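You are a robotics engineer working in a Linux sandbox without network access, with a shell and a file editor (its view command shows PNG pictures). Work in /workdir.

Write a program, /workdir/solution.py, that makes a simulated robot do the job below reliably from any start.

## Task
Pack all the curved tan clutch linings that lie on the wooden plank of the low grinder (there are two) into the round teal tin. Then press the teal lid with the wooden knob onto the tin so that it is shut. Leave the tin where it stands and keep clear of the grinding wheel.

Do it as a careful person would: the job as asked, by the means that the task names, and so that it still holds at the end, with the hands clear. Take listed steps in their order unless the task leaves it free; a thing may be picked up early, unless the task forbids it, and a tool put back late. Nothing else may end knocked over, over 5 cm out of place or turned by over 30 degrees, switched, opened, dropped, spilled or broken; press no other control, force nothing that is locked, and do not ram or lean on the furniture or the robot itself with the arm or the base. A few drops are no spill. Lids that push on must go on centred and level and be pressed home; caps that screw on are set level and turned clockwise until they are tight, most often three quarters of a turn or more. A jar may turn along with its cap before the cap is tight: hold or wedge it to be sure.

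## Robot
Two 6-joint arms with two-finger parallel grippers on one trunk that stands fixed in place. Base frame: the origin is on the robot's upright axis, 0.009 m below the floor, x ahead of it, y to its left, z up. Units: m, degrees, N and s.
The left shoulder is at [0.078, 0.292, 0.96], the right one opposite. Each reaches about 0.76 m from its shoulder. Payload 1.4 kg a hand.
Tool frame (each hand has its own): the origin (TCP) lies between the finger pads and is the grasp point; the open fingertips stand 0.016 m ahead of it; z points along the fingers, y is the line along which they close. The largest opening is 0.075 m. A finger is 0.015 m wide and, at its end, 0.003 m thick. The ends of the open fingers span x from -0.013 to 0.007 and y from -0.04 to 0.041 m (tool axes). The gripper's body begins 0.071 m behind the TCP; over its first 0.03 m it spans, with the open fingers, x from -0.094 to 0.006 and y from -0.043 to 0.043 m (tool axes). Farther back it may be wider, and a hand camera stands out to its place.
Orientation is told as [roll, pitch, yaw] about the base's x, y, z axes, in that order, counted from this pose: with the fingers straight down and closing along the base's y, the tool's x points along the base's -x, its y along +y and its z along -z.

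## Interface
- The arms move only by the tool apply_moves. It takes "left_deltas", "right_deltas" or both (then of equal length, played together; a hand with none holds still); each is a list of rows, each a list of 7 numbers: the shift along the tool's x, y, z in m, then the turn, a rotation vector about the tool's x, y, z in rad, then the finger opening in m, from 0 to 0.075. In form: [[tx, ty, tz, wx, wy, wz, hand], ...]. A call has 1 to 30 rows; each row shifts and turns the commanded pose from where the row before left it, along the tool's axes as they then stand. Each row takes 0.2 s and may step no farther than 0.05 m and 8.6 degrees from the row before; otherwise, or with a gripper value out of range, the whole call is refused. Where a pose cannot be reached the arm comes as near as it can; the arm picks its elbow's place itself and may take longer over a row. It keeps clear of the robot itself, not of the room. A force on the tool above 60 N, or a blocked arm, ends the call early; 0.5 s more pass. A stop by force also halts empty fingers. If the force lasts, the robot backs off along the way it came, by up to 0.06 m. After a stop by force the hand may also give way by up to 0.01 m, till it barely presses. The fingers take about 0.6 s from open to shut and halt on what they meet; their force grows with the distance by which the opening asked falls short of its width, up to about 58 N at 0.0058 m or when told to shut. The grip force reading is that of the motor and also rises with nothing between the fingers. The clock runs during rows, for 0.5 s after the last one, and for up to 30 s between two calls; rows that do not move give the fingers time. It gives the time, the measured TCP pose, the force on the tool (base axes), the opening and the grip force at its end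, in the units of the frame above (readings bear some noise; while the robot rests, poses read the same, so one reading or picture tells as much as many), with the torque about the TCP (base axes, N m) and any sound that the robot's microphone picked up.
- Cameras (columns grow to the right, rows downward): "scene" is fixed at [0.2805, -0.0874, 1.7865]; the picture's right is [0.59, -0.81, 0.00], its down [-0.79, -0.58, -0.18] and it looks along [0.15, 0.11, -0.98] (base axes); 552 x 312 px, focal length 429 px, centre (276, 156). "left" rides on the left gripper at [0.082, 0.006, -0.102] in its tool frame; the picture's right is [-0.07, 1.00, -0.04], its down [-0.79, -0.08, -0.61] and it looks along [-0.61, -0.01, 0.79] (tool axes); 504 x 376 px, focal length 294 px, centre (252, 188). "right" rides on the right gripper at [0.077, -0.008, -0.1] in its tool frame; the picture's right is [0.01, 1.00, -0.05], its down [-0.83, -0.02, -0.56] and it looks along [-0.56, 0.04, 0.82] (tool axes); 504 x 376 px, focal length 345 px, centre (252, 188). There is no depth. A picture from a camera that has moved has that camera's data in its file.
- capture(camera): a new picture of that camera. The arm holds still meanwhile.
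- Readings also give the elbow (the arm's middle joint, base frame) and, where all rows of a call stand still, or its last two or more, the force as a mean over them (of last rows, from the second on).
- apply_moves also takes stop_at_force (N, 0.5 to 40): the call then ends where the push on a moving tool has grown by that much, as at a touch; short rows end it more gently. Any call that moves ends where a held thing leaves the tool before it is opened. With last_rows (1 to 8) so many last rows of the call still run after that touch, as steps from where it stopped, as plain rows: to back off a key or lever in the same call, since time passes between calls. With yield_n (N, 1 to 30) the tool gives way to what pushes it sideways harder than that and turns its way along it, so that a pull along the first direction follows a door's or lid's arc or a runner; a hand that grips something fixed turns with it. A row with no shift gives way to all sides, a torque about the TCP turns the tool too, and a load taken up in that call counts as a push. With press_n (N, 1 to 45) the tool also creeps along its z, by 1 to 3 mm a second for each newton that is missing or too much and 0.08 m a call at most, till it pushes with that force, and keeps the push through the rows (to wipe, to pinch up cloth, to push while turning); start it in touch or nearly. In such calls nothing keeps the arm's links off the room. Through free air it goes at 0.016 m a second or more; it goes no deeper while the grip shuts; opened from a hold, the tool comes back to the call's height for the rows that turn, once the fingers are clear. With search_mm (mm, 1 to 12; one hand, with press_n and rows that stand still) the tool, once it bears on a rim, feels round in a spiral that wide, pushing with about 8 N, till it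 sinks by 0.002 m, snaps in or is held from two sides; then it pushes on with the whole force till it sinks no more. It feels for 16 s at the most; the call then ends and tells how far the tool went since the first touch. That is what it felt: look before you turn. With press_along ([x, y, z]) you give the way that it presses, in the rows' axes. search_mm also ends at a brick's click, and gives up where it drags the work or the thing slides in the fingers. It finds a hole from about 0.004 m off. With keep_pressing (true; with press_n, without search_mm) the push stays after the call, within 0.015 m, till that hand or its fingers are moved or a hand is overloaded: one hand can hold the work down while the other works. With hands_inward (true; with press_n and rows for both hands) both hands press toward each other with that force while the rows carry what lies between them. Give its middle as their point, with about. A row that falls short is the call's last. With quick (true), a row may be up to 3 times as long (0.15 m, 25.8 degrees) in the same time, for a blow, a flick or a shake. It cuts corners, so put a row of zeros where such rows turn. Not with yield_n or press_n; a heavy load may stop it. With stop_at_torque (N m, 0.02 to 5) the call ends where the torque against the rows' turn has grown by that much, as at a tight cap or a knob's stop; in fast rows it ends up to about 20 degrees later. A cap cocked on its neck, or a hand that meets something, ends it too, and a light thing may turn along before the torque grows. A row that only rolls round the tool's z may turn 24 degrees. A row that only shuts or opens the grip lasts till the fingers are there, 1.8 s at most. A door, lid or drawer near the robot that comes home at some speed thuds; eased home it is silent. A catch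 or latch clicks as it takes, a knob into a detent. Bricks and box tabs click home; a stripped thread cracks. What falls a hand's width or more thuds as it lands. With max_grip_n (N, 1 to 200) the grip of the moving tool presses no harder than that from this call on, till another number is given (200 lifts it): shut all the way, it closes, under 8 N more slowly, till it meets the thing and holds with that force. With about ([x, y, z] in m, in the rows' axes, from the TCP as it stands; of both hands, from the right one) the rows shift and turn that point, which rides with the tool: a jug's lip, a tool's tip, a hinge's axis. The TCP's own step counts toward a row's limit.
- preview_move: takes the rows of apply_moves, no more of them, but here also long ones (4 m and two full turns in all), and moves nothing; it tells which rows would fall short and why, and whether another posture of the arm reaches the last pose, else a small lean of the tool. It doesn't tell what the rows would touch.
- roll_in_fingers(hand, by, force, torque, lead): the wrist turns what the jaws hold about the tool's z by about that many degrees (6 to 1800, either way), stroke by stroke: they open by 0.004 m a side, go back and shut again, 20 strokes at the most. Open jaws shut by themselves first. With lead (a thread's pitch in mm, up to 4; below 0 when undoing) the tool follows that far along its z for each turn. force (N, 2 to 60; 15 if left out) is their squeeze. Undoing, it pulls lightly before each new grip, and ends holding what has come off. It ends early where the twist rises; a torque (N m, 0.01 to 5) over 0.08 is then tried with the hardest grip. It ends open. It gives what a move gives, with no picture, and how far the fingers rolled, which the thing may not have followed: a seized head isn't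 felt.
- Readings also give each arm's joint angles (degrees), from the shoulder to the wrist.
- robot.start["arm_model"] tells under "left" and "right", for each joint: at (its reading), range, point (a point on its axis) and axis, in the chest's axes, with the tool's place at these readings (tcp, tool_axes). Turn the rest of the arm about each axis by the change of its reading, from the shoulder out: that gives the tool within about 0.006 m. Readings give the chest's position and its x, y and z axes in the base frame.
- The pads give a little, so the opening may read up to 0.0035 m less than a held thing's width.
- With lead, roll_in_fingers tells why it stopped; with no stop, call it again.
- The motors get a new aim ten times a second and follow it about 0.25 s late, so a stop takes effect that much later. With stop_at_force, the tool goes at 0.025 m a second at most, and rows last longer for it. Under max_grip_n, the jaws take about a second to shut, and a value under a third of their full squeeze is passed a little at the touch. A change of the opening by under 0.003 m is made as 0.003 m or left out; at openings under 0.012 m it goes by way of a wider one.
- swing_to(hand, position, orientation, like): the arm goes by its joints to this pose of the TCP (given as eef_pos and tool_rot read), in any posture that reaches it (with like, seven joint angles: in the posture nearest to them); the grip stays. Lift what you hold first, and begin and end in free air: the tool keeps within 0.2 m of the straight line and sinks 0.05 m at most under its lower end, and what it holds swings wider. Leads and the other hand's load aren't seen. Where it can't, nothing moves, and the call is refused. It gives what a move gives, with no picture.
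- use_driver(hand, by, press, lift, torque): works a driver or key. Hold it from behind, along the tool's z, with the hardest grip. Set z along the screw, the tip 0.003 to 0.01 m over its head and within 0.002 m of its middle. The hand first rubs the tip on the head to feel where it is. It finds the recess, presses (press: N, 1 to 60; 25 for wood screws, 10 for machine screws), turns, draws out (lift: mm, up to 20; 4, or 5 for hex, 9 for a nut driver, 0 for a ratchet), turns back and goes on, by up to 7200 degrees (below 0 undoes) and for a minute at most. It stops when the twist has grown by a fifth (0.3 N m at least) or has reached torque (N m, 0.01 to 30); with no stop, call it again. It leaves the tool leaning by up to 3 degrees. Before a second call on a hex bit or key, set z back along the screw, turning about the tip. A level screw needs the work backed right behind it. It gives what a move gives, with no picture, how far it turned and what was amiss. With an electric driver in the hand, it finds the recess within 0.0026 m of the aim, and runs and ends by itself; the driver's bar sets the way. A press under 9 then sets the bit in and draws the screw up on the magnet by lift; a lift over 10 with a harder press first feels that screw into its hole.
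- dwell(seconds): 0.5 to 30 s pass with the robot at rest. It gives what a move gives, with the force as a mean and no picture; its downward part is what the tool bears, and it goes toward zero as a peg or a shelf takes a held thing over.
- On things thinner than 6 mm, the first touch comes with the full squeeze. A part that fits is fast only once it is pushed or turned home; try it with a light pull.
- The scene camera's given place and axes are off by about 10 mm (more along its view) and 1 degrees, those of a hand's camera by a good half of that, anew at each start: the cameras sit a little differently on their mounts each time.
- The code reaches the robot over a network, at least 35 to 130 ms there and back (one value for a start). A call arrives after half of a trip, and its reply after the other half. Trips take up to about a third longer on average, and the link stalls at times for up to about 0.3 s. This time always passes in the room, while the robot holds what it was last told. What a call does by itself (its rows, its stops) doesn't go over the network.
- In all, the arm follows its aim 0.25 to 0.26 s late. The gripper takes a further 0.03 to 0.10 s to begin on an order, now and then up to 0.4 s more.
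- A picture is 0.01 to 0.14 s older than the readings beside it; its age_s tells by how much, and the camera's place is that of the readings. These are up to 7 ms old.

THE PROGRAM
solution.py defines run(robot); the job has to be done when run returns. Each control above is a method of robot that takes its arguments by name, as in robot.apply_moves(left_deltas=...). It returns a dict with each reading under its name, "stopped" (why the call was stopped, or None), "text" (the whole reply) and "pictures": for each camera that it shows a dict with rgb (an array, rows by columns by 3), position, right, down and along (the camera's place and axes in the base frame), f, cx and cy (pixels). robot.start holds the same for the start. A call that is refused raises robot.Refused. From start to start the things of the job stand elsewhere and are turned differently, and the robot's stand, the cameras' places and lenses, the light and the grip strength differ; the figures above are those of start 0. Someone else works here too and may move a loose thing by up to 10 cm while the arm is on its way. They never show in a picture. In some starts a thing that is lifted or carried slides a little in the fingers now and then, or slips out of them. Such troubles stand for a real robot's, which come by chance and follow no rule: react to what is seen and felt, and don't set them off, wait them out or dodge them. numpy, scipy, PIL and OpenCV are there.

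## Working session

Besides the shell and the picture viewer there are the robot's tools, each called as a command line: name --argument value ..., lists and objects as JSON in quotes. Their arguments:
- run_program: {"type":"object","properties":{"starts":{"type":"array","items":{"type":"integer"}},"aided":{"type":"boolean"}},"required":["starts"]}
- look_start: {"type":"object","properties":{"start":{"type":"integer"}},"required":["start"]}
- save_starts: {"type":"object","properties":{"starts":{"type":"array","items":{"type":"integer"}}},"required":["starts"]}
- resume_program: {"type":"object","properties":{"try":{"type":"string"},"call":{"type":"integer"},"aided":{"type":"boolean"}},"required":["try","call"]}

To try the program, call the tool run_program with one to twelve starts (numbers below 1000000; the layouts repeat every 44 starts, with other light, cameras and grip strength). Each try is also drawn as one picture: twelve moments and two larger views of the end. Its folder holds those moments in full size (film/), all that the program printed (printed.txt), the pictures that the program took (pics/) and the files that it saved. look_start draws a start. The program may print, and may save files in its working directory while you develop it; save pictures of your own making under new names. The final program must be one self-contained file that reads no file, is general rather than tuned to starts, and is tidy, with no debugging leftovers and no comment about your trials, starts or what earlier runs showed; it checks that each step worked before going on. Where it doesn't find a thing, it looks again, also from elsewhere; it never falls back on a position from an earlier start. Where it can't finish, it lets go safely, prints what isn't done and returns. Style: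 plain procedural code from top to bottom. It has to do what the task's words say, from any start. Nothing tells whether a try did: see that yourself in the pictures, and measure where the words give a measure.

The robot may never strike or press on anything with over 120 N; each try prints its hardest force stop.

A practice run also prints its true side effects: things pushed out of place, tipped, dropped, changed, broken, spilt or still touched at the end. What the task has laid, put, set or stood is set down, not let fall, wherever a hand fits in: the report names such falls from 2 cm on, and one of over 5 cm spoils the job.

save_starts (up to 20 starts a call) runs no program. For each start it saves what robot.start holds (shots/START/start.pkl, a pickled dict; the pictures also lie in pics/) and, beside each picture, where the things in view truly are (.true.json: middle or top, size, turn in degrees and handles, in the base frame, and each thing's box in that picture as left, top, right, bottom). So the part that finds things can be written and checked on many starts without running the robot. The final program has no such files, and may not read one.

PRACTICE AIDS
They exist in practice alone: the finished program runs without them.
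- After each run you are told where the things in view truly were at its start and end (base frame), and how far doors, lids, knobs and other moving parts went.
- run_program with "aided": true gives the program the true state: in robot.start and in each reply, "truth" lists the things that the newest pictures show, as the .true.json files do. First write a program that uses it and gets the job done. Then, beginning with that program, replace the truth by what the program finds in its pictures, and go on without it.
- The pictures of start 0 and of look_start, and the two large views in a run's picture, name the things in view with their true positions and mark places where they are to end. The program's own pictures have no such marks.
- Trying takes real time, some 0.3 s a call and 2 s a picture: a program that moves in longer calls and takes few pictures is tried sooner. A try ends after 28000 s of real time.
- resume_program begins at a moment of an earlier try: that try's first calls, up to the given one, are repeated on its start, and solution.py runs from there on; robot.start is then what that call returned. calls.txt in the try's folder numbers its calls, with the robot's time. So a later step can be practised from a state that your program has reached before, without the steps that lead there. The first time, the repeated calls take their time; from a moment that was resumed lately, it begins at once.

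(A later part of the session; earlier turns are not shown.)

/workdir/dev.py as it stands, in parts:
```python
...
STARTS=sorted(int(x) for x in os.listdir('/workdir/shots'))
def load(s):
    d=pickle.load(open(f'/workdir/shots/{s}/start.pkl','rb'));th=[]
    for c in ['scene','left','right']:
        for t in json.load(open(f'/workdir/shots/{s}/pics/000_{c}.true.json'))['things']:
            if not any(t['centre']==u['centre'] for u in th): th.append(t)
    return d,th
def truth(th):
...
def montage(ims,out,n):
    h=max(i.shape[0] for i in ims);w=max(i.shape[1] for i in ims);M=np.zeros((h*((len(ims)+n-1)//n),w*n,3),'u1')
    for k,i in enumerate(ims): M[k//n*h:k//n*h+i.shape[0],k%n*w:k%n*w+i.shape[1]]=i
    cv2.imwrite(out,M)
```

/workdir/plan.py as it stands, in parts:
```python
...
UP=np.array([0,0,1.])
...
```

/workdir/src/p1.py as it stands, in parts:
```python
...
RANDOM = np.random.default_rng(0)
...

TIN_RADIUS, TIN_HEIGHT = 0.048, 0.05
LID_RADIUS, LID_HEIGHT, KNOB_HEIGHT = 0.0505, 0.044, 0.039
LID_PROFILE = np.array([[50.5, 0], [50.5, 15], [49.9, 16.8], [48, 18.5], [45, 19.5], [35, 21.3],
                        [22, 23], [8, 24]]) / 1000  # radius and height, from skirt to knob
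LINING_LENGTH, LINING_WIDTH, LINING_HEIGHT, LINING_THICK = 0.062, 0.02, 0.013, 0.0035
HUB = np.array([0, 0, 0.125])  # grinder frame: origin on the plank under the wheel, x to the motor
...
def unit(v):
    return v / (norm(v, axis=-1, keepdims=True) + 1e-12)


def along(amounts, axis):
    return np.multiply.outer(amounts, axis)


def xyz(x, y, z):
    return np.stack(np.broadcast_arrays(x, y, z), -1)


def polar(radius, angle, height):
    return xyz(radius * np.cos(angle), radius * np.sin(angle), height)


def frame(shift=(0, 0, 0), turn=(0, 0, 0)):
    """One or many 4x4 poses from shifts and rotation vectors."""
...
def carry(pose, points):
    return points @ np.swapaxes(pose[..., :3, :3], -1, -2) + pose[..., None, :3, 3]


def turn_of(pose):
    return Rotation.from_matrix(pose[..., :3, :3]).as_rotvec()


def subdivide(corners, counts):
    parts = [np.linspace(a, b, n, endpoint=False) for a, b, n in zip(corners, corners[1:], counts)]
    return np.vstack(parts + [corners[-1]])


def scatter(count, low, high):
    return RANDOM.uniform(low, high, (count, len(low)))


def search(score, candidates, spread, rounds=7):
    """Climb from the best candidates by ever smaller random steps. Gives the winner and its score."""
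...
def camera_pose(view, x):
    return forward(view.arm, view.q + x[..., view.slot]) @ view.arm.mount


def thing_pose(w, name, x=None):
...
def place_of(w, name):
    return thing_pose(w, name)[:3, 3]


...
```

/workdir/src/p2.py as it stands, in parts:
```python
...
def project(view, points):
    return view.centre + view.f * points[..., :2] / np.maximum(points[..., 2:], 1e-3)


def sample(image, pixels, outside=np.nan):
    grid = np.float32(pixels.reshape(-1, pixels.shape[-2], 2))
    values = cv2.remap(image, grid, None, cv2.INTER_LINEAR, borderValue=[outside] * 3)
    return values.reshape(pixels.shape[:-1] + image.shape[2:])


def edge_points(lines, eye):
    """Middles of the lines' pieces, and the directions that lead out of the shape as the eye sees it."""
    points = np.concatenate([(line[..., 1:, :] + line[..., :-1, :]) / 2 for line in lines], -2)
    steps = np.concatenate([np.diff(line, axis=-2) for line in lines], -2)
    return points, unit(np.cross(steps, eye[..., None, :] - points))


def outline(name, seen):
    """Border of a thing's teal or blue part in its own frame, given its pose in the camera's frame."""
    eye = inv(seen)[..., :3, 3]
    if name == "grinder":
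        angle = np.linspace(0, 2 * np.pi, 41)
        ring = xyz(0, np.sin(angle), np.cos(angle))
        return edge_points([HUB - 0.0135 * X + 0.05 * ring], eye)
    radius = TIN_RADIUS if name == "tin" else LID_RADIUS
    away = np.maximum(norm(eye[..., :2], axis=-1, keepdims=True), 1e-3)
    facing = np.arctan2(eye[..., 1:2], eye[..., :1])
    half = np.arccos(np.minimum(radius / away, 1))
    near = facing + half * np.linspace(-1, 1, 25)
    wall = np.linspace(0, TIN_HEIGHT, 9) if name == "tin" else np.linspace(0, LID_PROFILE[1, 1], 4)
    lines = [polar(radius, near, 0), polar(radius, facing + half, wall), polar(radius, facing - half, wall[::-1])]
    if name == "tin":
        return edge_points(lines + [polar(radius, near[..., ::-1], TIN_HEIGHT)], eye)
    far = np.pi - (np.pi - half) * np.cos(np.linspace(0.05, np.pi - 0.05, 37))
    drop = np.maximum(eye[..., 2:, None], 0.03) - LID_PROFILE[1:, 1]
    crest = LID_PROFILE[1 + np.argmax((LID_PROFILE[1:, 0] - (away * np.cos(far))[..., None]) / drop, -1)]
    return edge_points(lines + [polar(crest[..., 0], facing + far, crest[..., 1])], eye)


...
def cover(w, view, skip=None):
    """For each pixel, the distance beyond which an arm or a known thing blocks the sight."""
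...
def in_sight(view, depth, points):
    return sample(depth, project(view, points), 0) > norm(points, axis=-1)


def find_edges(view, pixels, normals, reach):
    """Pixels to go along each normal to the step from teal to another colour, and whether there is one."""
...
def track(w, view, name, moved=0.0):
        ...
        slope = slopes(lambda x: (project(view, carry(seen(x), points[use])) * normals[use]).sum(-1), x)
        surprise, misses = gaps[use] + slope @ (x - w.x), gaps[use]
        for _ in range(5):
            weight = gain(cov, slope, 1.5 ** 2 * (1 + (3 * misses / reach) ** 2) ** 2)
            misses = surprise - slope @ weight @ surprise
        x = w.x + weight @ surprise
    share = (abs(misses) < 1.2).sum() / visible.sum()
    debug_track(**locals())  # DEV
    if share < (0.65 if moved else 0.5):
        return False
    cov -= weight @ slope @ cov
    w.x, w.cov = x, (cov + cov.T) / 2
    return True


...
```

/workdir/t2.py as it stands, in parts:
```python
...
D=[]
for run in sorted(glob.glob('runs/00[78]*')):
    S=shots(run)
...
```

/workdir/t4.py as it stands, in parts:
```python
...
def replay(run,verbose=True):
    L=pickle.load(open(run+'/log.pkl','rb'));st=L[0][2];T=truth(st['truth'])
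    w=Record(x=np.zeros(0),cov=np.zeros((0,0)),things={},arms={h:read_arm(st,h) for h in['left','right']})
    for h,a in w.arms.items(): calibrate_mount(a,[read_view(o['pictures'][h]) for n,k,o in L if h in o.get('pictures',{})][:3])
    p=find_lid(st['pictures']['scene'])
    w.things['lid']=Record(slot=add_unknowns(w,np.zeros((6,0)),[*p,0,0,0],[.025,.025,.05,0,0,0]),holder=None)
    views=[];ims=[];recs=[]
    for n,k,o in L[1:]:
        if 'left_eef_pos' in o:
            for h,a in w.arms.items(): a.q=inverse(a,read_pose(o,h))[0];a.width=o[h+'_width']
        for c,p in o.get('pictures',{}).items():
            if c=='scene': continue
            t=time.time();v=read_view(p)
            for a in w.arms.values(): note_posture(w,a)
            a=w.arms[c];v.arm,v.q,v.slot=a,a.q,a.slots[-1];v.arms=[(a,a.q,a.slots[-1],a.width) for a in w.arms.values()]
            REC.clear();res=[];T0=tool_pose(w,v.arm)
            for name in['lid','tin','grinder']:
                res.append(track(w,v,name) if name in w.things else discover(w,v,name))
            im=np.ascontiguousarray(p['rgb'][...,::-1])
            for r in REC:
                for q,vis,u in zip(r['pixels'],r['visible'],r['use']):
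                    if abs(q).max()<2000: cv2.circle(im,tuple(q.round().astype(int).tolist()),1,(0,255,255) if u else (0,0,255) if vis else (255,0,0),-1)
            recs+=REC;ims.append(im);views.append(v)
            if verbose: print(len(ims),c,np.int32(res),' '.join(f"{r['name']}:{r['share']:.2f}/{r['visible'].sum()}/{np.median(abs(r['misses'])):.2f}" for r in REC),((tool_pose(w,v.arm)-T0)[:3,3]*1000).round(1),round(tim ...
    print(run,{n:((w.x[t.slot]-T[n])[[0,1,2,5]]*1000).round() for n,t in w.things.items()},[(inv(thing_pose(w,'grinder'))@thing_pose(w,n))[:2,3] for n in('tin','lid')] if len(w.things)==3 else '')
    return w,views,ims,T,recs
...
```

View /workdir/view/a.png

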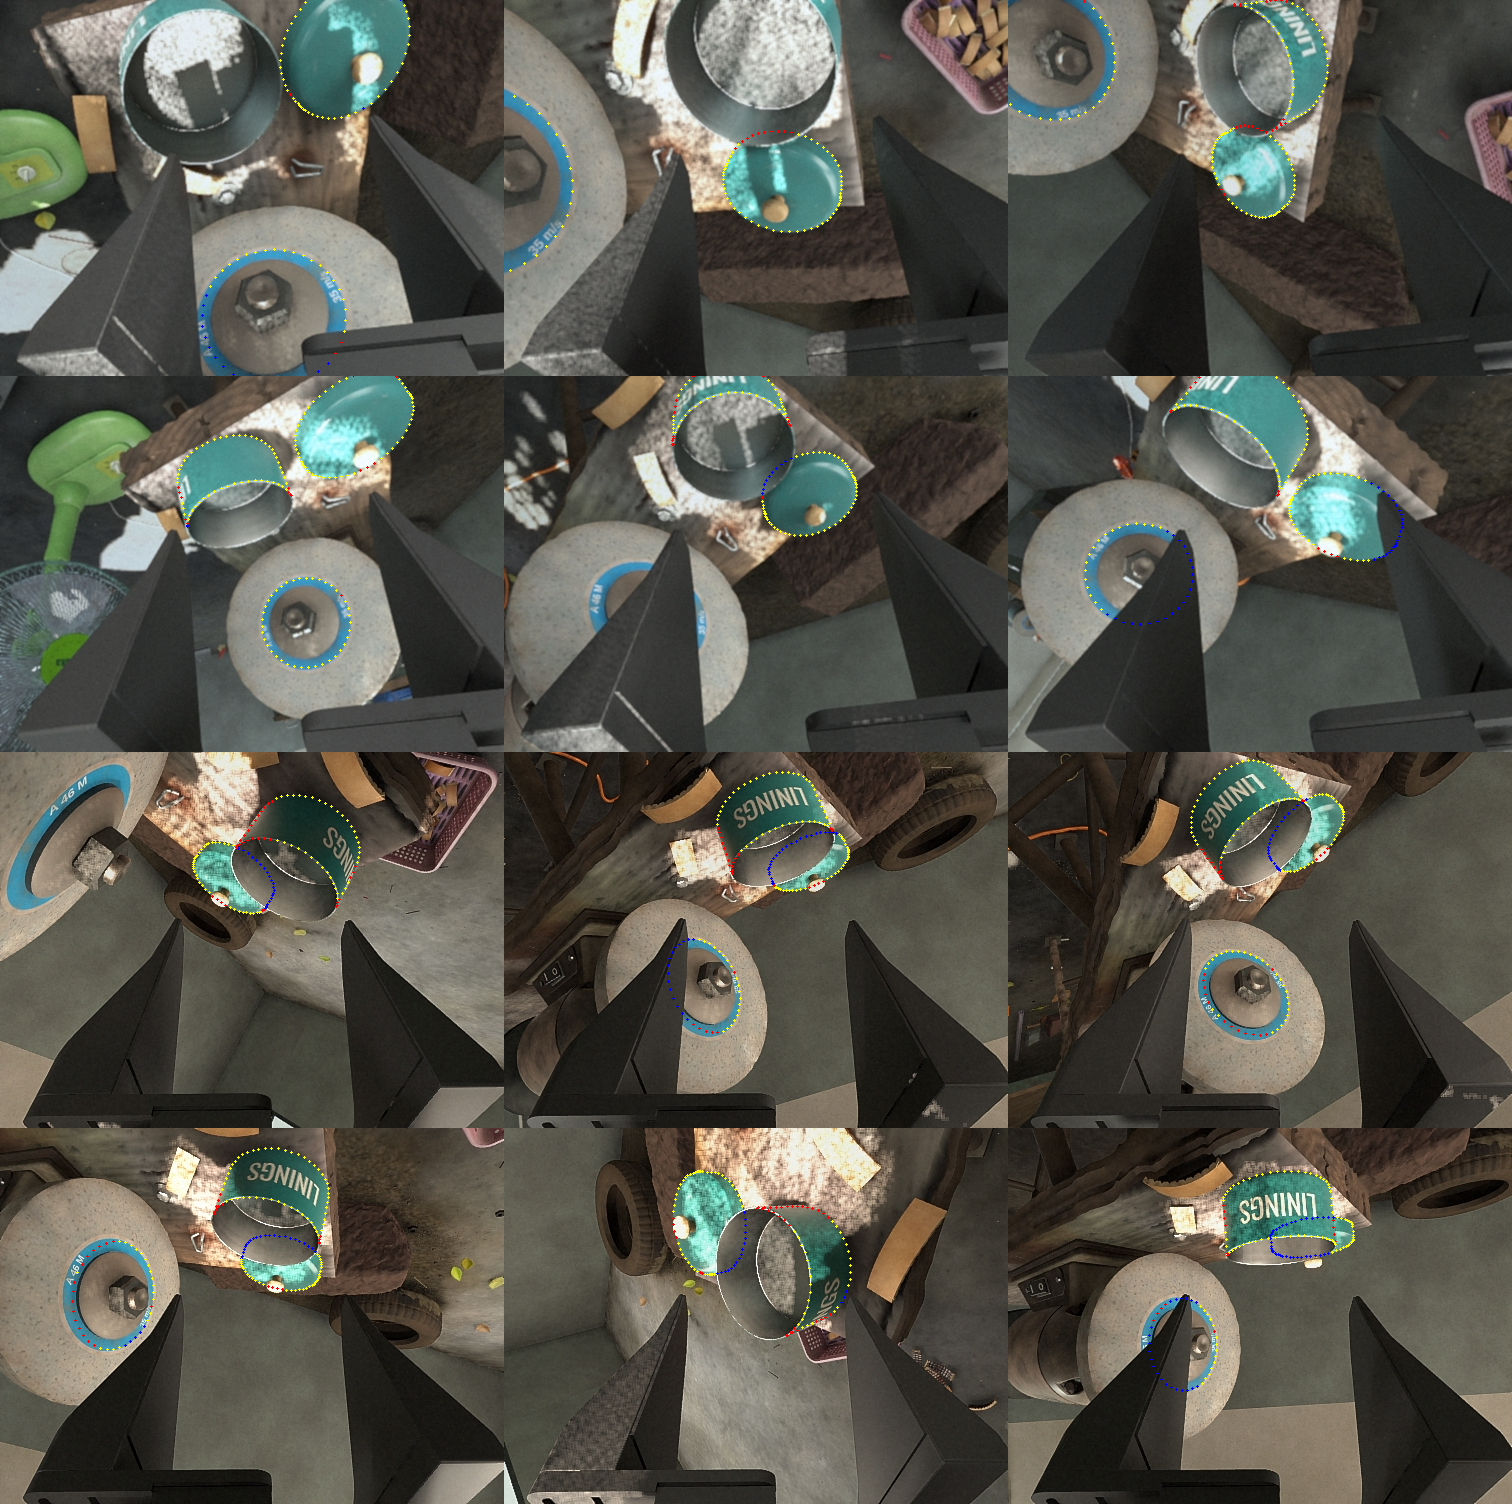

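```bash
cd /workdir && cat > t5.py <<'E'
from t4 import *
from scipy.optimize import least_squares
import scipy.sparse as sp
if not os.path.exists('views.pkl'):
    V=[]
    for run in sorted(glob.glob('runs/00[78]*')):
        w,views,ims,T,recs=replay(run,False)
        t,l=place_of(w,'tin'),place_of(w,'lid');a=np.arctan2(*(l-t)[1::-1])-np.arctan2(.115,.0225);F=frame(t,a*UP)
        for v in views:
            if sum(r['view'] is v and r['share']>.6 for r in recs if r['name']!='grinder')==2:
                V.append((Record(cool=v.cool,teal=v.teal,f=v.f,centre=v.centre),inv(camera_pose(v,w.x))@F,{n:cover(w,v,n) for n in w.things}))
    pickle.dump(V[::2],open('views.pkl','wb'))
V=pickle.load(open('views.pkl','rb'));print(len(V))
L=[]
for s in STARTS:
    d,th=load(s);T=truth(th);F=inv(frame(T['tin'][:3],T['grinder'][3:]));L.append(carry(F,np.array([T['lid'][:3],T['grinder'][:3]])).ravel())
L=np.mean(L,0);print(L)
base={'tin':np.zeros(3),'lid':L[:3],'grinder':L[3:]}
NP=8+2*len(LID_PROFILE)
def shape(name,P,m):
    if name=='grinder': return base[name]+P+unit((P-HUB)*[0,1,1])*m[0]+[m[1],m[2],m[3]]
    rad=unit(P*[1,1,0])
    if name=='tin': t=P[:,2:]/TIN_HEIGHT;return P+rad*(m[4]*(1-t)+m[5]*t)+UP*(m[6]*(1-t)+m[7]*t)
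    k=len(LID_PROFILE)
    return base[name]+P+rad*np.interp(P[:,2:],LID_PROFILE[:,1],m[8:8+k])+UP*np.interp(P[:,2:],LID_PROFILE[:,1],m[8+k:])
m=np.zeros(NP);C=np.zeros((len(V),6))
for reach in[10,6,3,2]:
    M=[]
    for (v,T,cv),c in zip(V,C):
        T=frame(c[:3],c[3:])@T;row=[]
        for n in base:
            P,o=outline(n,T@frame(base[n]));Q=shape(n,P,m);px=project(v,carry(T,Q));nn=unit(project(v,carry(T,Q+1e-4*o))-px)
            g,ok=find_edges(v,px,nn,reach);ok&=in_sight(v,cv[n],carry(T,Q));row.append((n,P[ok],(px+g[:,None]*nn)[ok],nn[ok]))
        M.append(row)
    def res(i,m,c):
        T=frame(c[:3],c[3:])@V[i][1]
        return np.concatenate([((project(V[i][0],carry(T,shape(n,P,m)))-q)*nn).sum(1) for n,P,q,nn in M[i]])
    for it in range(6):
        N=NP+6*len(V);A=np.zeros((N,N));b=np.zeros(N);R=[]
        for i in range(len(V)):
            y=np.r_[m,C[i]];r=res(i,m,C[i]);Jm=np.array([(res(i,z[:NP],z[NP:])-r)/1e-6 for z in y+1e-6*np.eye(len(y))]).T
            wt=1/(1+(r*4/reach)**2);ix=np.r_[:NP,NP+6*i:NP+6*i+6];A[np.ix_(ix,ix)]+=Jm.T*wt@Jm;b[ix]-=Jm.T@(wt*r);R.append(r)
        pr=np.full(NP,1/.002**2);pr[3]=1e9;A[range(NP),range(NP)]+=pr;b[:NP]-=m*pr;dx=np.linalg.solve(A+np.eye(N)*100,b);m+=dx[:NP];C+=dx[NP:].reshape(-1,6)
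    print(np.median(abs(np.concatenate(R))),(m[:8]*1000).round(2))
print(((LID_PROFILE+m[8:].reshape(2,-1).T)*1000).round(1).tolist())
print([sum((abs(r[1][1][:,2]-h)<3e-4).sum() for r in M) for h in LID_PROFILE[:,1]])
E
python3 t5.py
```

```text
runs/007_start11 {'lid': array([-8., 18., -7.,  0.]), 'tin': array([-7., 14., -6.,  0.]), 'grinder': array([ -5.,  16.,  -7., 127.])} [array([-0.1332,  0.0239]), array([-0.0992,  0.137 ])]
runs/007_start25 {'lid': array([-1.,  3., -4.,  0.]), 'tin': array([-2.,  3., -4.,  0.]), 'grinder': array([-2.,  1., -4., 25.])} [array([-0.1374,  0.0153]), array([-0.1111,  0.1305])]
runs/007_start3 {'lid': array([ 3., -0., -9.,  0.]), 'tin': array([ 2., -1., -8.,  0.]), 'grinder': array([ 1., -2., -9., 54.])} [array([-0.1368,  0.0171]), array([-0.1087,  0.132 ])]
runs/008_start1 {'lid': array([-3., -6., -4.,  0.]), 'tin': array([-4., -6., -4.,  0.]), 'grinder': array([-8., -7., -4., 56.])} [array([-0.1362,  0.0205]), array([-0.1059,  0.1346])]
runs/008_start18 {'lid': array([-107.,  -20.,  -12.,    0.]), 'tin': array([  3.,  13., -12.,   0.]), 'grinder': array([  8.,  11., -12.,  73.])} [array([-0.14  ,  0.0171]), array([-0.1372,  0.018 ])]
runs/008_start21 {'lid': array([-12.,   1.,  -5.,   0.]), 'tin': array([-13.,  -1.,  -4.,   0.]), 'grinder': array([-12.,  -2.,  -4.,  51.])} [array([-0.1386,  0.0161]), array([-0.1115,  0.1316])]
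runs/008_start22 {'lid': array([ -1., -18.,  -3.,   0.]), 'tin': array([ -4., -15.,  -3.,   0.]), 'grinder': array([ -9., -19.,  -3.,  16.])} [array([-0.1377,  0.018 ]), array([-0.1091,  0.1326])]
runs/008_start31 {'lid': array([ 9.,  8., -6.,  0.]), 'tin': array([ 9.,  6., -5.,  0.]), 'grinder': array([11.,  5., -6., 37.])} [array([-0.1384,  0.0152]), array([-0.1124,  0.1303])]
runs/008_start40 {'lid': array([-10.,  16.,  -2.,   0.]), 'grinder': array([ -7.,  14.,  -2., -47.]), 'tin': array([-10.,  12.,  -2.,   0.])} [array([-0.1372,  0.    ]), array([-0.1225,  0.1176])]
97
[ 0.023   0.1147  0.      0.1372 -0.0096  0.    ]
0.226067618009883 [ 0.89  0.74 -0.19 -0.   -0.4  -0.43  1.58 -0.44]
0.2016949729595908 [ 1.    0.88 -0.3  -0.   -0.31 -0.44  2.12 -0.11]
0.19261184789768593 [ 0.99  0.83 -0.32 -0.   -0.28 -0.42  2.34 -0.03]
0.19124115001810754 [ 0.98  0.84 -0.31 -0.   -0.26 -0.38  2.4   0.08]
[[50.0, 0.8], [49.8, 15.8], [49.2, 17.2], [45.9, 20.5], [45.5, 21.2], [35.0, 21.3], [22.0, 23.0], [8.0, 24.0]]
[np.int64(912), np.int64(695), np.int64(779), np.int64(743), np.int64(19), np.int64(0), np.int64(0), np.int64(0)]
```

```bash
cd /workdir && cat > t6.py <<'E'
from t4 import *
C=[]
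for run in ['runs/007_start3','runs/007_start25','runs/008_start1']:
    w,views,ims,T,recs=replay(run,False);L=pickle.load(open(run+'/log.pkl','rb'));P=[p for n,k,o in L[1:] for c,p in o.get('pictures',{}).items() if c!='scene']
    for v,p in zip(views,P):
        for n in['tin','lid']:
            S=inv(camera_pose(v,w.x))@thing_pose(w,n);e=inv(S)[:3,3];pts,_=outline(n,S)
            if in_sight(v,cover(w,v,n),carry(S,pts)).mean()>.9: C.append((n,e[2]/norm(e),project(v,carry(S,pts)),p['rgb']))
out=[]
for n in['tin','lid']:
    for _,el,px,rgb in sorted([c for c in C if c[0]==n],key=lambda c:c[1])[:3]:
        c=(px.max(0)+px.min(0))/2;k=440/np.ptp(px,axis=0).max();A=np.array([[-k,0,260+k*c[0]],[0,-k,220+k*c[1]]]);im=cv2.warpAffine(rgb[...,::-1],A,(520,440),flags=cv2.INTER_CUBIC)
        for q in px: cv2.circle(im,tuple((A@[*q,1]).round().astype(int).tolist()),1,(0,0,255),-1)
        out.append(im)
montage(out,'view/a.png',3)
E
sed -i 's/HUB - 0.0135 \* X + 0.05 \* ring/HUB - 0.0127 * X + 0.051 * ring/' src/p2.py; python3 t6.py
```

```text
runs/007_start3 {'lid': array([ 3.,  0., -8.,  0.]), 'grinder': array([ 2., -2., -8., 23.]), 'tin': array([ 2., -1., -8.,  0.])} [array([-0.1379,  0.0119]), array([-0.1137,  0.1275])]
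runs/007_start25 {'lid': array([-2., -1., -3.,  0.]), 'tin': array([-3., -1., -2.,  0.]), 'grinder': array([-4., -2., -3., -6.])} [array([-0.1378,  0.0111]), array([-0.1142,  0.1268])]
runs/008_start1 {'lid': array([-1., -5., -4.,  0.]), 'tin': array([-3., -5., -3.,  0.]), 'grinder': array([-5., -6., -3., -4.])} [array([-0.1379,  0.0109]), array([-0.1148,  0.1266])]
```

View /workdir/view/a.png

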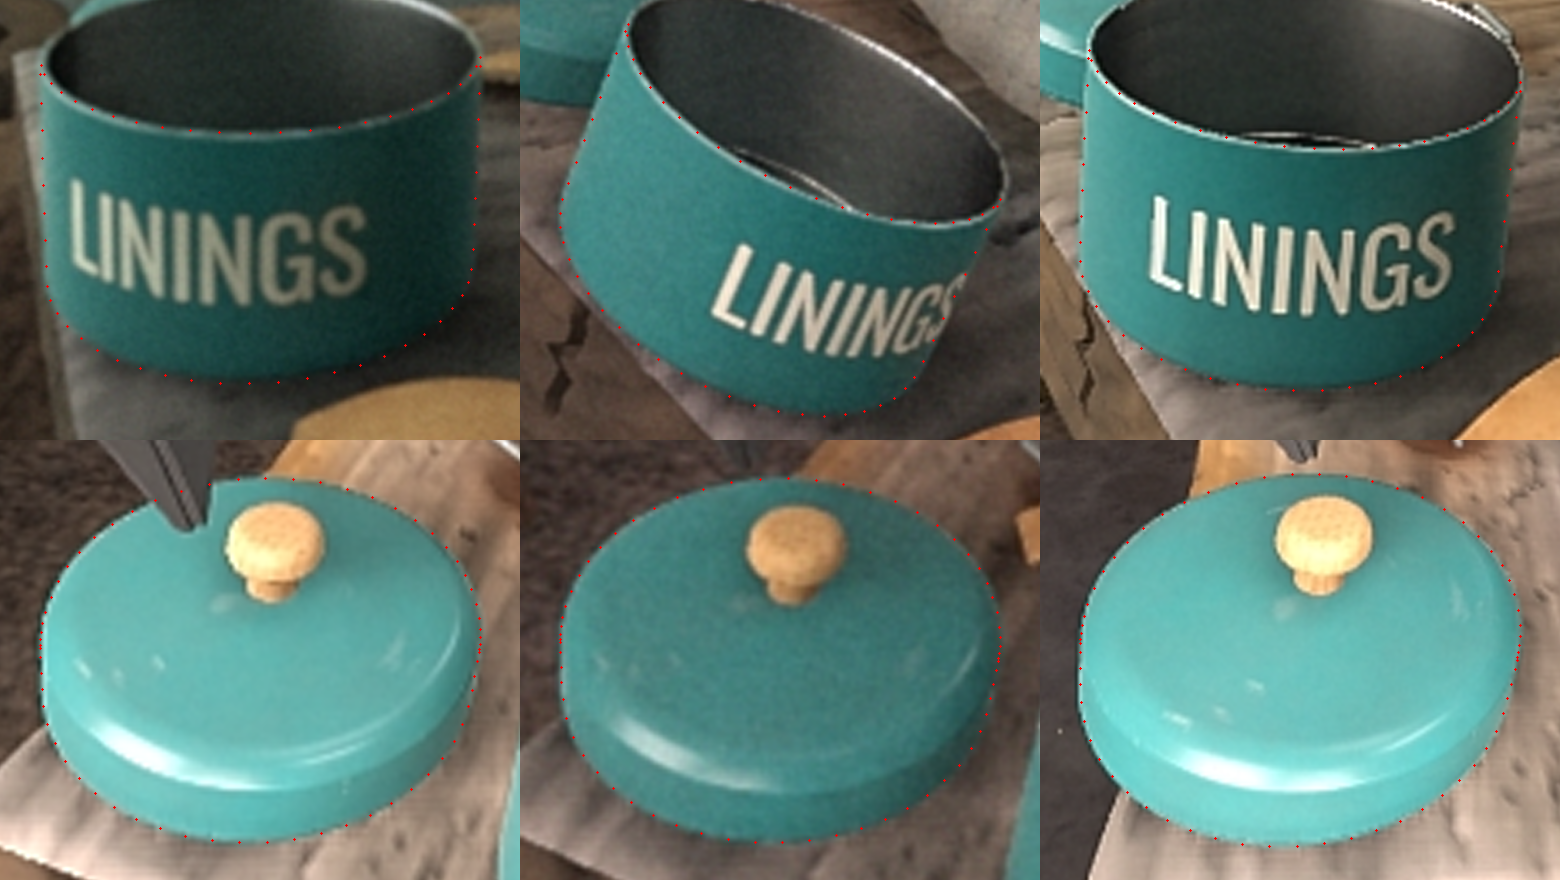

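```bash
cd /workdir && python3 - <<'E'
s=open('src/p1.py').read()
s=s.replace("""[[50.5, 0], [50.5, 15], [49.9, 16.8], [48, 18.5], [45, 19.5], [35, 21.3],
                        [22, 23], [8, 24]]""","""[[50.1, 0.5], [50.1, 15.5], [49.3, 17.3], [46.5, 20], [43, 21.2], [35, 22.3],
                        [22, 23.4], [8, 24]]""").replace("0.048, 0.05\n","0.0477, 0.05\n").replace("= 0.0505, 0.044","= 0.0501, 0.044")
s=s.replace("LINING_LENGTH, LINING_WIDTH, LINING_HEIGHT, LINING_THICK = 0.062, 0.02, 0.013, 0.0035","LINING_RADIUS, LINING_HALF_ARC, LINING_WIDTH, LINING_HEIGHT = 0.054, 0.61, 0.02, 0.013")
open('src/p1.py','w').write(s)
s=open('src/p2.py').read()
s=s.replace("""np.linspace(0, TIN_HEIGHT, 9) if name == "tin" else np.linspace(0, LID_PROFILE[1, 1], 4)""","""np.linspace(0.002, TIN_HEIGHT, 9) if name == "tin" else np.linspace(*LID_PROFILE[:2, 1], 4)""").replace("polar(radius, near, 0)","polar(radius, near, wall[0])")
s=s.replace("if share < (0.65 if moved else 0.5):","if share < (0.7 if np.trace(cov[np.ix_(across, across)]) > 0.03 ** 2 else 0.5):")
open('src/p2.py','w').write(s)
E
cat > t7.py <<'E'
from t4 import *
D={}
for run in sorted(glob.glob('runs/00[78]*')):
    w,views,ims,T,recs=replay(run,False)
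    t,l=place_of(w,'tin'),place_of(w,'lid');F=frame(t,np.arctan2(*(l-t)[1::-1])*UP)@inv(frame(T['tin'][:3],np.arctan2(*(T['lid']-T['tin'])[1::-1])*UP))
    D[run]=(w,views,[F@frame(q[:3],q[3]*UP) for q in T['lin']])
pickle.dump(D,open('tracked.pkl','wb'))
E
python3 t7.py
cat > t8.py <<'E'
from dev import *
D=pickle.load(open('tracked.pkl','rb'));out=[]
for run,(w,views,Ls) in D.items():
  for h in['left','right']:
    im=np.zeros((300,260,3),'f4');ref=[]
    for v in views:
        if v.arm.hand!=h: continue
        C=inv(camera_pose(v,w.x));d=cover(w,v);G=thing_pose(w,'grinder')
        a=RANDOM.uniform(-.5,.5,400);P=xyz(.054*np.sin(a),RANDOM.uniform(-.006,.006,400),.054*np.cos(a)-.041)
        Q=carry(G,scatter(3000,[-.18,-.07,0],[0,.15,0]));Q=Q[np.min([norm(Q-L[:3,3],axis=1) for L in Ls],0)>.045]
        a=RANDOM.uniform(0,7,200);Wh=carry(G,HUB+xyz(-.013,.075*np.sin(a),.075*np.cos(a)))
        for ch,pts,dd in[(2,np.vstack([carry(L,P) for L in Ls]),d),(1,Q,d),(0,Wh,cover(w,v,'grinder'))]:
            p=carry(C,pts);c=sample(v.rgb,project(v,p))[in_sight(v,dd,p)];c=c[np.isfinite(c[:,0])]+8
            x=np.log(c[:,0]/c[:,1]);y=np.log(c[:,1]/c[:,2]);np.add.at(im[...,ch],(np.clip(260-y*300,0,299).astype(int),np.clip(40+x*300,0,259).astype(int)),1)
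    im=(np.clip(np.log1p(cv2.blur(im,(3,3))*3)/2.5,0,1)*255).astype('u1');im[20::30,::3]=120;im[::3,10::30]=120;im[260]=200;im[:,40]=200;cv2.putText(im,run[-7:]+h,(50,15),0,.5,(255,255,255));out.append(im)
montage(out,'view/a.png',6)
E
python3 t8.py
```

```text
runs/007_start11 {'lid': array([-7., 15., -4.,  0.]), 'tin': array([-5., 12., -4.,  0.]), 'grinder': array([-2., 12., -4., 24.])} [array([-0.1377,  0.01  ]), array([-0.1146,  0.1251])]
runs/007_start25 {'lid': array([-3., -5.,  0.,  0.]), 'tin': array([-4., -3.,  0.,  0.]), 'grinder': array([ -5.,  -4.,   1., -19.])} [array([-0.1374,  0.0097]), array([-0.1146,  0.1248])]
runs/007_start3 {'lid': array([ 3., -0., -3.,  0.]), 'grinder': array([ 3., -1., -3., 12.]), 'tin': array([ 2., -1., -3.,  0.])} [array([-0.1375,  0.0101]), array([-0.1144,  0.1251])]
runs/008_start1 {'lid': array([-1., -6., -0.,  0.]), 'tin': array([-2., -6., -0.,  0.]), 'grinder': array([-3., -6., -0., -9.])} [array([-0.1374,  0.0098]), array([-0.1149,  0.1247])]
runs/008_start18 {'lid': array([-3.,  2., -1.,  0.]), 'tin': array([-4.,  1., -1.,  0.]), 'grinder': array([-3.,  1., -1.,  5.])} [array([-0.1376,  0.0097]), array([-0.1145,  0.1251])]
runs/008_start21 {'lid': array([-11.,  -2.,   1.,   0.]), 'tin': array([-11.,  -3.,   1.,   0.]), 'grinder': array([-11.,  -3.,   1.,   9.])} [array([-0.138 ,  0.0099]), array([-0.115 ,  0.1255])]
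runs/008_start22 {'lid': array([ -1., -19.,  -1.,   0.]), 'tin': array([ -3., -16.,  -1.,   0.]), 'grinder': array([ -7., -19.,  -1., -34.])} [array([-0.1381,  0.0098]), array([-0.1152,  0.125 ])]
runs/008_start31 {'lid': array([ 9.,  9., -0.,  0.]), 'tin': array([ 9.,  7., -0.,  0.]), 'grinder': array([12.,  8.,  0.,  7.])} [array([-0.1373,  0.0095]), array([-0.1148,  0.1244])]
runs/008_start40 {'lid': array([-10.,  11.,   3.,   0.]), 'grinder': array([-8., 10.,  4., 17.]), 'tin': array([-10.,   9.,   3.,   0.])} [array([-0.1376,  0.01  ]), array([-0.1144,  0.1252])]
```

View /workdir/view/a.png

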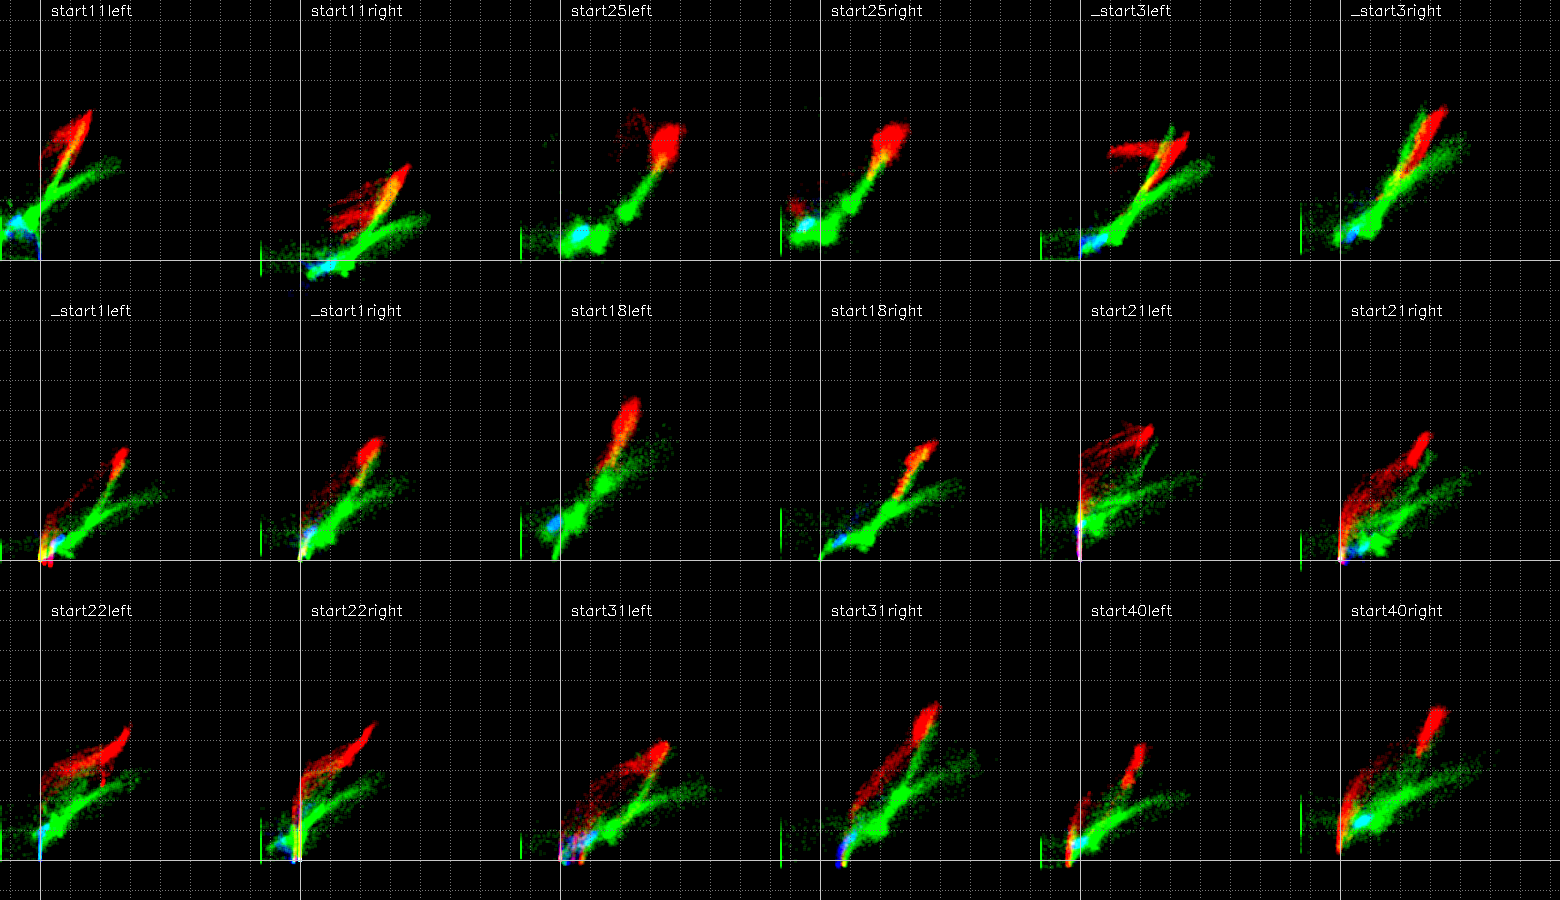

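```bash
cd /workdir && cat > t9.py <<'E'
from dev import *
D=pickle.load(open('tracked.pkl','rb'))
def arch(arc,across,sink=0.0):
    a=arc*LINING_HALF_ARC;r=LINING_RADIUS-sink
    return xyz(r*np.sin(a),across*LINING_WIDTH/2,r*np.cos(a)-LINING_RADIUS+LINING_HEIGHT)
B=subdivide(np.array([[-1,-1],[1,-1],[1,1],[-1,1],[-1,-1]]),[16,8,16,8]);MID=(B[1:]+B[:-1])/2
def prep(w,v):
    C=inv(camera_pose(v,w.x));a=np.linspace(0,2*np.pi,60);p=carry(C@thing_pose(w,'grinder'),HUB+xyz(-.013,.075*np.sin(a),.075*np.cos(a)))
    logs=np.log(v.rgb+8);y=logs[...,1]-logs[...,2];x=logs[...,0]-logs[...,1]
    s=sample(np.dstack([x,y,v.rgb[...,1]]),project(v,p))[in_sight(v,cover(w,v,'grinder'),p)];s=s[s[:,2]<235]
    if len(s)>8: v.arm.grey=np.median(s[:,:2],0)
    g=getattr(v.arm,'grey',(.02,.08))
    tan=np.clip((y-g[1]-.1)/.14,0,1)*np.clip((x-g[0]+.1)/.05,0,1)*np.clip(1.5+(y-g[1]-(x-g[0]))/.05,0,1)
    glare=np.clip((v.rgb[...,0]/max(v.rgb[...,0].max(),230)-.88)/.06,0,1)
    v.feat=np.float32(np.dstack([logs[...,0],y,np.maximum(tan,.6*glare)]));v.depth=cover(w,v);v.C=C
def feats(v,seen):
    eye=inv(seen)[...,:3,3];pts,out=edge_points([arch(*B.T)],eye)
    facing=(unit(arch(*MID.T,-1)-pts)*unit(eye[:,None]-pts)).sum(-1)>.15
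    f=lambda P:sample(v.feat,project(v,carry(seen,P)))
    i,o,far,deep=f(pts-.001*out),f(pts+.001*out),f(pts+.004*out),f(arch(*(MID*[.88,.55]).T))
    vis=facing&in_sight(v,v.depth,carry(seen,pts))
    def sm(a): return (a+np.roll(a,1,1)+np.roll(a,-1,1))/3
    st=sm(i-o);un=sm(i-deep)
    F=np.stack([np.tanh(st[...,0]/.12),np.tanh(st[...,1]/.06),np.tanh(np.hypot(st[...,0],2*st[...,1])/.2),np.tanh(np.hypot(un[...,0],2*un[...,1])/.2),deep[...,2],far[...,2]],-1)
    vis&=np.isfinite(F).all(-1)
    return (np.nan_to_num(F)*vis[...,None]).mean(1),vis.mean(1)
def allf(w,vs,c):
    P=thing_pose(w,'grinder')@frame(xyz(c[:,0],c[:,1],0),along(c[:,2],UP));r=[feats(v,v.C@P) for v in vs]
    n=sum(x[1] for x in r);return sum(x[0] for x in r)/(np.maximum(n,.6)[:,None]+.3),n
W=np.array(eval(sys.argv[1]));DATA=[];rng=np.random.default_rng(1)
for run,(w,views,Ls) in D.items():
    for v in views: prep(w,v)
    G=inv(thing_pose(w,'grinder'));tr=np.array([[*(G@L)[:2,3],turn_of(G@L)[2]] for L in Ls])
    ok=[v for v in views if allf(w,[v],tr)[1].max()>.7];row=''
    for k in range(4):
        vs=[ok[i] for i in rng.choice(len(ok),1+k//2,replace=False)];t=time.time()
        c=scatter(20000,[-.2,-.1,0],[.03,.16,np.pi]);s=np.concatenate([allf(w,vs,b)[0]@W for b in np.split(c,40)]);c=c[np.argsort(-s)[:1500]];row+=' |'
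        for j in range(2):
            b,q=search(lambda c:allf(w,vs,c)[0]@W,tr[j]+np.zeros((24,3)),np.array([.001,.001,.03]),4);F,n=allf(w,vs,b[None])
            if n>.6: DATA.append((1,F[0]));row+=f" {q:.2f}({norm((b-tr[j])[:2])*1000:.0f},r{np.argmax((norm(c[:,:2]-tr[j,:2],axis=1)<.008)&(abs(np.sin(c[:,2]-tr[j,2]))<.25))})"
        far=lambda c:cdist(c[:,:2],tr[:,:2]).min(1)>.03
        b,q=search(lambda c:allf(w,vs,c)[0]@W*far(c),c,np.array([.003,.003,.1]));DATA.append((0,allf(w,vs,b[None])[0][0]));row+=f" F{q:.2f}@{cdist(b[None,:2],tr[:,:2]).min()*1000:.0f}"
    print(run[-7:],row,round(time.time()-t,1))
y=np.array([d[0] for d in DATA]);F=np.array([d[1] for d in DATA]);print(F[y==1].mean(0),F[y==0].mean(0))
from scipy.optimize import minimize
r=minimize(lambda p:np.logaddexp(0,-(2*y-1)*(F@p[:-1]+p[-1])).sum()+.01*p[:-1]@p[:-1],np.zeros(F.shape[1]+1));print(r.x,r.fun)
E
python3 t9.py "[.3,.15,.25,-.2,.3,-.1]"
```

```text
start11  | 0.59(1,r13) F0.42@171 | 0.64(1,r9) F0.36@125 | 0.70(1,r0) 0.72(1,r3) F0.31@34 | 0.65(1,r0) 0.74(1,r3) F0.34@38 1.0
start25  | 0.59(2,r0) 0.64(1,r7) F0.36@31 | 0.61(2,r0) F0.31@30 | 0.63(1,r1) 0.64(2,r0) F0.33@31 | 0.65(1,r0) 0.71(1,r3) F0.37@30 1.0
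_start3  | 0.65(2,r0) F0.37@176 | 0.63(0,r0) F0.33@41 | 0.68(1,r0) 0.64(2,r3) F0.32@46 | 0.64(1,r1) 0.71(1,r0) F0.37@169 1.0
_start1  | 0.60(1,r1) F0.49@30 | 0.36(1,r8) F0.30@187 | 0.57(1,r4) 0.58(1,r0) F0.39@31 | 0.41(1,r6) 0.75(2,r0) F0.43@30 1.0
start18  | 0.59(1,r0) F0.42@30 | 0.62(3,r2) F0.44@31 | 0.74(1,r0) F0.48@30 | 0.66(1,r3) 0.71(1,r0) F0.39@34 1.1
start21  | 0.38(0,r0) F0.29@131 | 0.50(1,r0) F0.33@73 | 0.37(0,r119) 0.45(1,r0) F0.28@43 | 0.56(1,r0) F0.33@115 1.0
start22  | 0.60(0,r0) F0.40@30 | 0.51(1,r0) F0.28@43 | 0.57(1,r4) 0.66(0,r0) F0.43@30 | 0.46(0,r4) 0.63(1,r3) F0.33@162 1.1
start31  | 0.65(1,r0) F0.34@125 | 0.40(1,r3) 0.63(1,r0) F0.40@32 | 0.46(1,r4) 0.73(1,r0) F0.39@30 | 0.55(1,r3) 0.73(1,r0) F0.39@30 1.0
start40  | 0.55(1,r4) 0.65(2,r0) F0.43@31 | 0.36(3,r26) 0.66(2,r0) F0.41@30 | 0.54(2,r10) 0.68(2,r1) F0.47@30 | 0.44(2,r51) 0.69(1,r0) F0.47@30 1.0
[0.7315 0.5055 0.7287 0.4121 0.6872 0.0374] [0.4469 0.3395 0.4891 0.3686 0.5349 0.1914]
[  9.3952  -2.6089  12.3097  -3.6194   3.5684  -9.8037 -10.8412] 15.238163744717745
```

```bash
cd /workdir && sed -i 's/far=lambda c:cdist(c\[:,:2\],tr\[:,:2\]).min(1)>.03/ends=lambda c:(c[:,None,:2]+polar(np.linspace(-.022,.022,5),c[:,2:],0)[...,:2]).reshape(-1,2);far=lambda c:cdist(ends(c),ends(tr)).reshape(len(c),-1).min(1)>.016/' t9.py && python3 t9.py "[.35,0,.4,-.2,.22,-.2]"
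```

```text
start11  | 0.62(1,r9) F0.38@168 | 0.65(1,r12) F0.34@125 | 0.69(0,r0) 0.72(1,r3) F0.26@69 | 0.65(1,r0) 0.74(2,r3) F0.29@59 1.0
start25  | 0.59(1,r0) 0.64(1,r9) F0.30@66 | 0.60(1,r0) F0.24@74 | 0.62(1,r1) 0.64(1,r0) F0.27@61 | 0.65(1,r1) 0.72(1,r2) F0.30@53 1.0
_start3  | 0.65(0,r0) F0.32@154 | 0.65(1,r0) F0.28@50 | 0.67(1,r0) 0.60(1,r3) F0.35@163 | 0.65(0,r0) 0.71(1,r1) F0.34@87 1.0
_start1  | 0.58(1,r1) F0.32@89 | 0.45(1,r3) F0.36@41 | 0.66(1,r2) 0.55(1,r0) F0.35@48 | 0.49(2,r1) 0.74(1,r0) F0.37@52 1.2
start18  | 0.59(1,r0) F0.40@63 | 0.60(3,r2) F0.28@178 | 0.72(1,r0) F0.35@65 | 0.65(1,r3) 0.70(0,r0) F0.33@175 0.9
start21  | 0.46(0,r0) F0.25@119 | 0.48(1,r0) F0.39@70 | 0.44(0,r27) 0.54(1,r0) F0.30@47 | 0.61(1,r0) F0.32@159 1.0
start22  | 0.66(0,r0) F0.30@56 | 0.50(0,r0) F0.26@148 | 0.56(1,r7) 0.72(0,r0) F0.40@207 | 0.45(0,r3) 0.73(0,r0) F0.39@196 1.1
start31  | 0.52(1,r5) 0.66(1,r0) F0.32@125 | 0.41(1,r4) 0.62(0,r0) F0.42@35 | 0.46(1,r5) 0.75(1,r0) F0.33@51 | 0.55(1,r2) 0.74(1,r0) F0.35@56 1.1
start40  | 0.56(0,r2) 0.65(1,r0) F0.42@148 | 0.46(1,r9) 0.65(2,r0) F0.32@137 | 0.63(1,r2) 0.68(1,r1) F0.44@135 | 0.58(1,r10) 0.67(1,r0) F0.44@151 1.1
[0.7326 0.4277 0.7325 0.3971 0.6843 0.0376] [ 0.496  -0.0135  0.492   0.3516  0.2268  0.0705]
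[  8.8031   0.2579   8.3497  -5.0511  12.9839  -0.5614 -13.4568] 9.12270888598235
```

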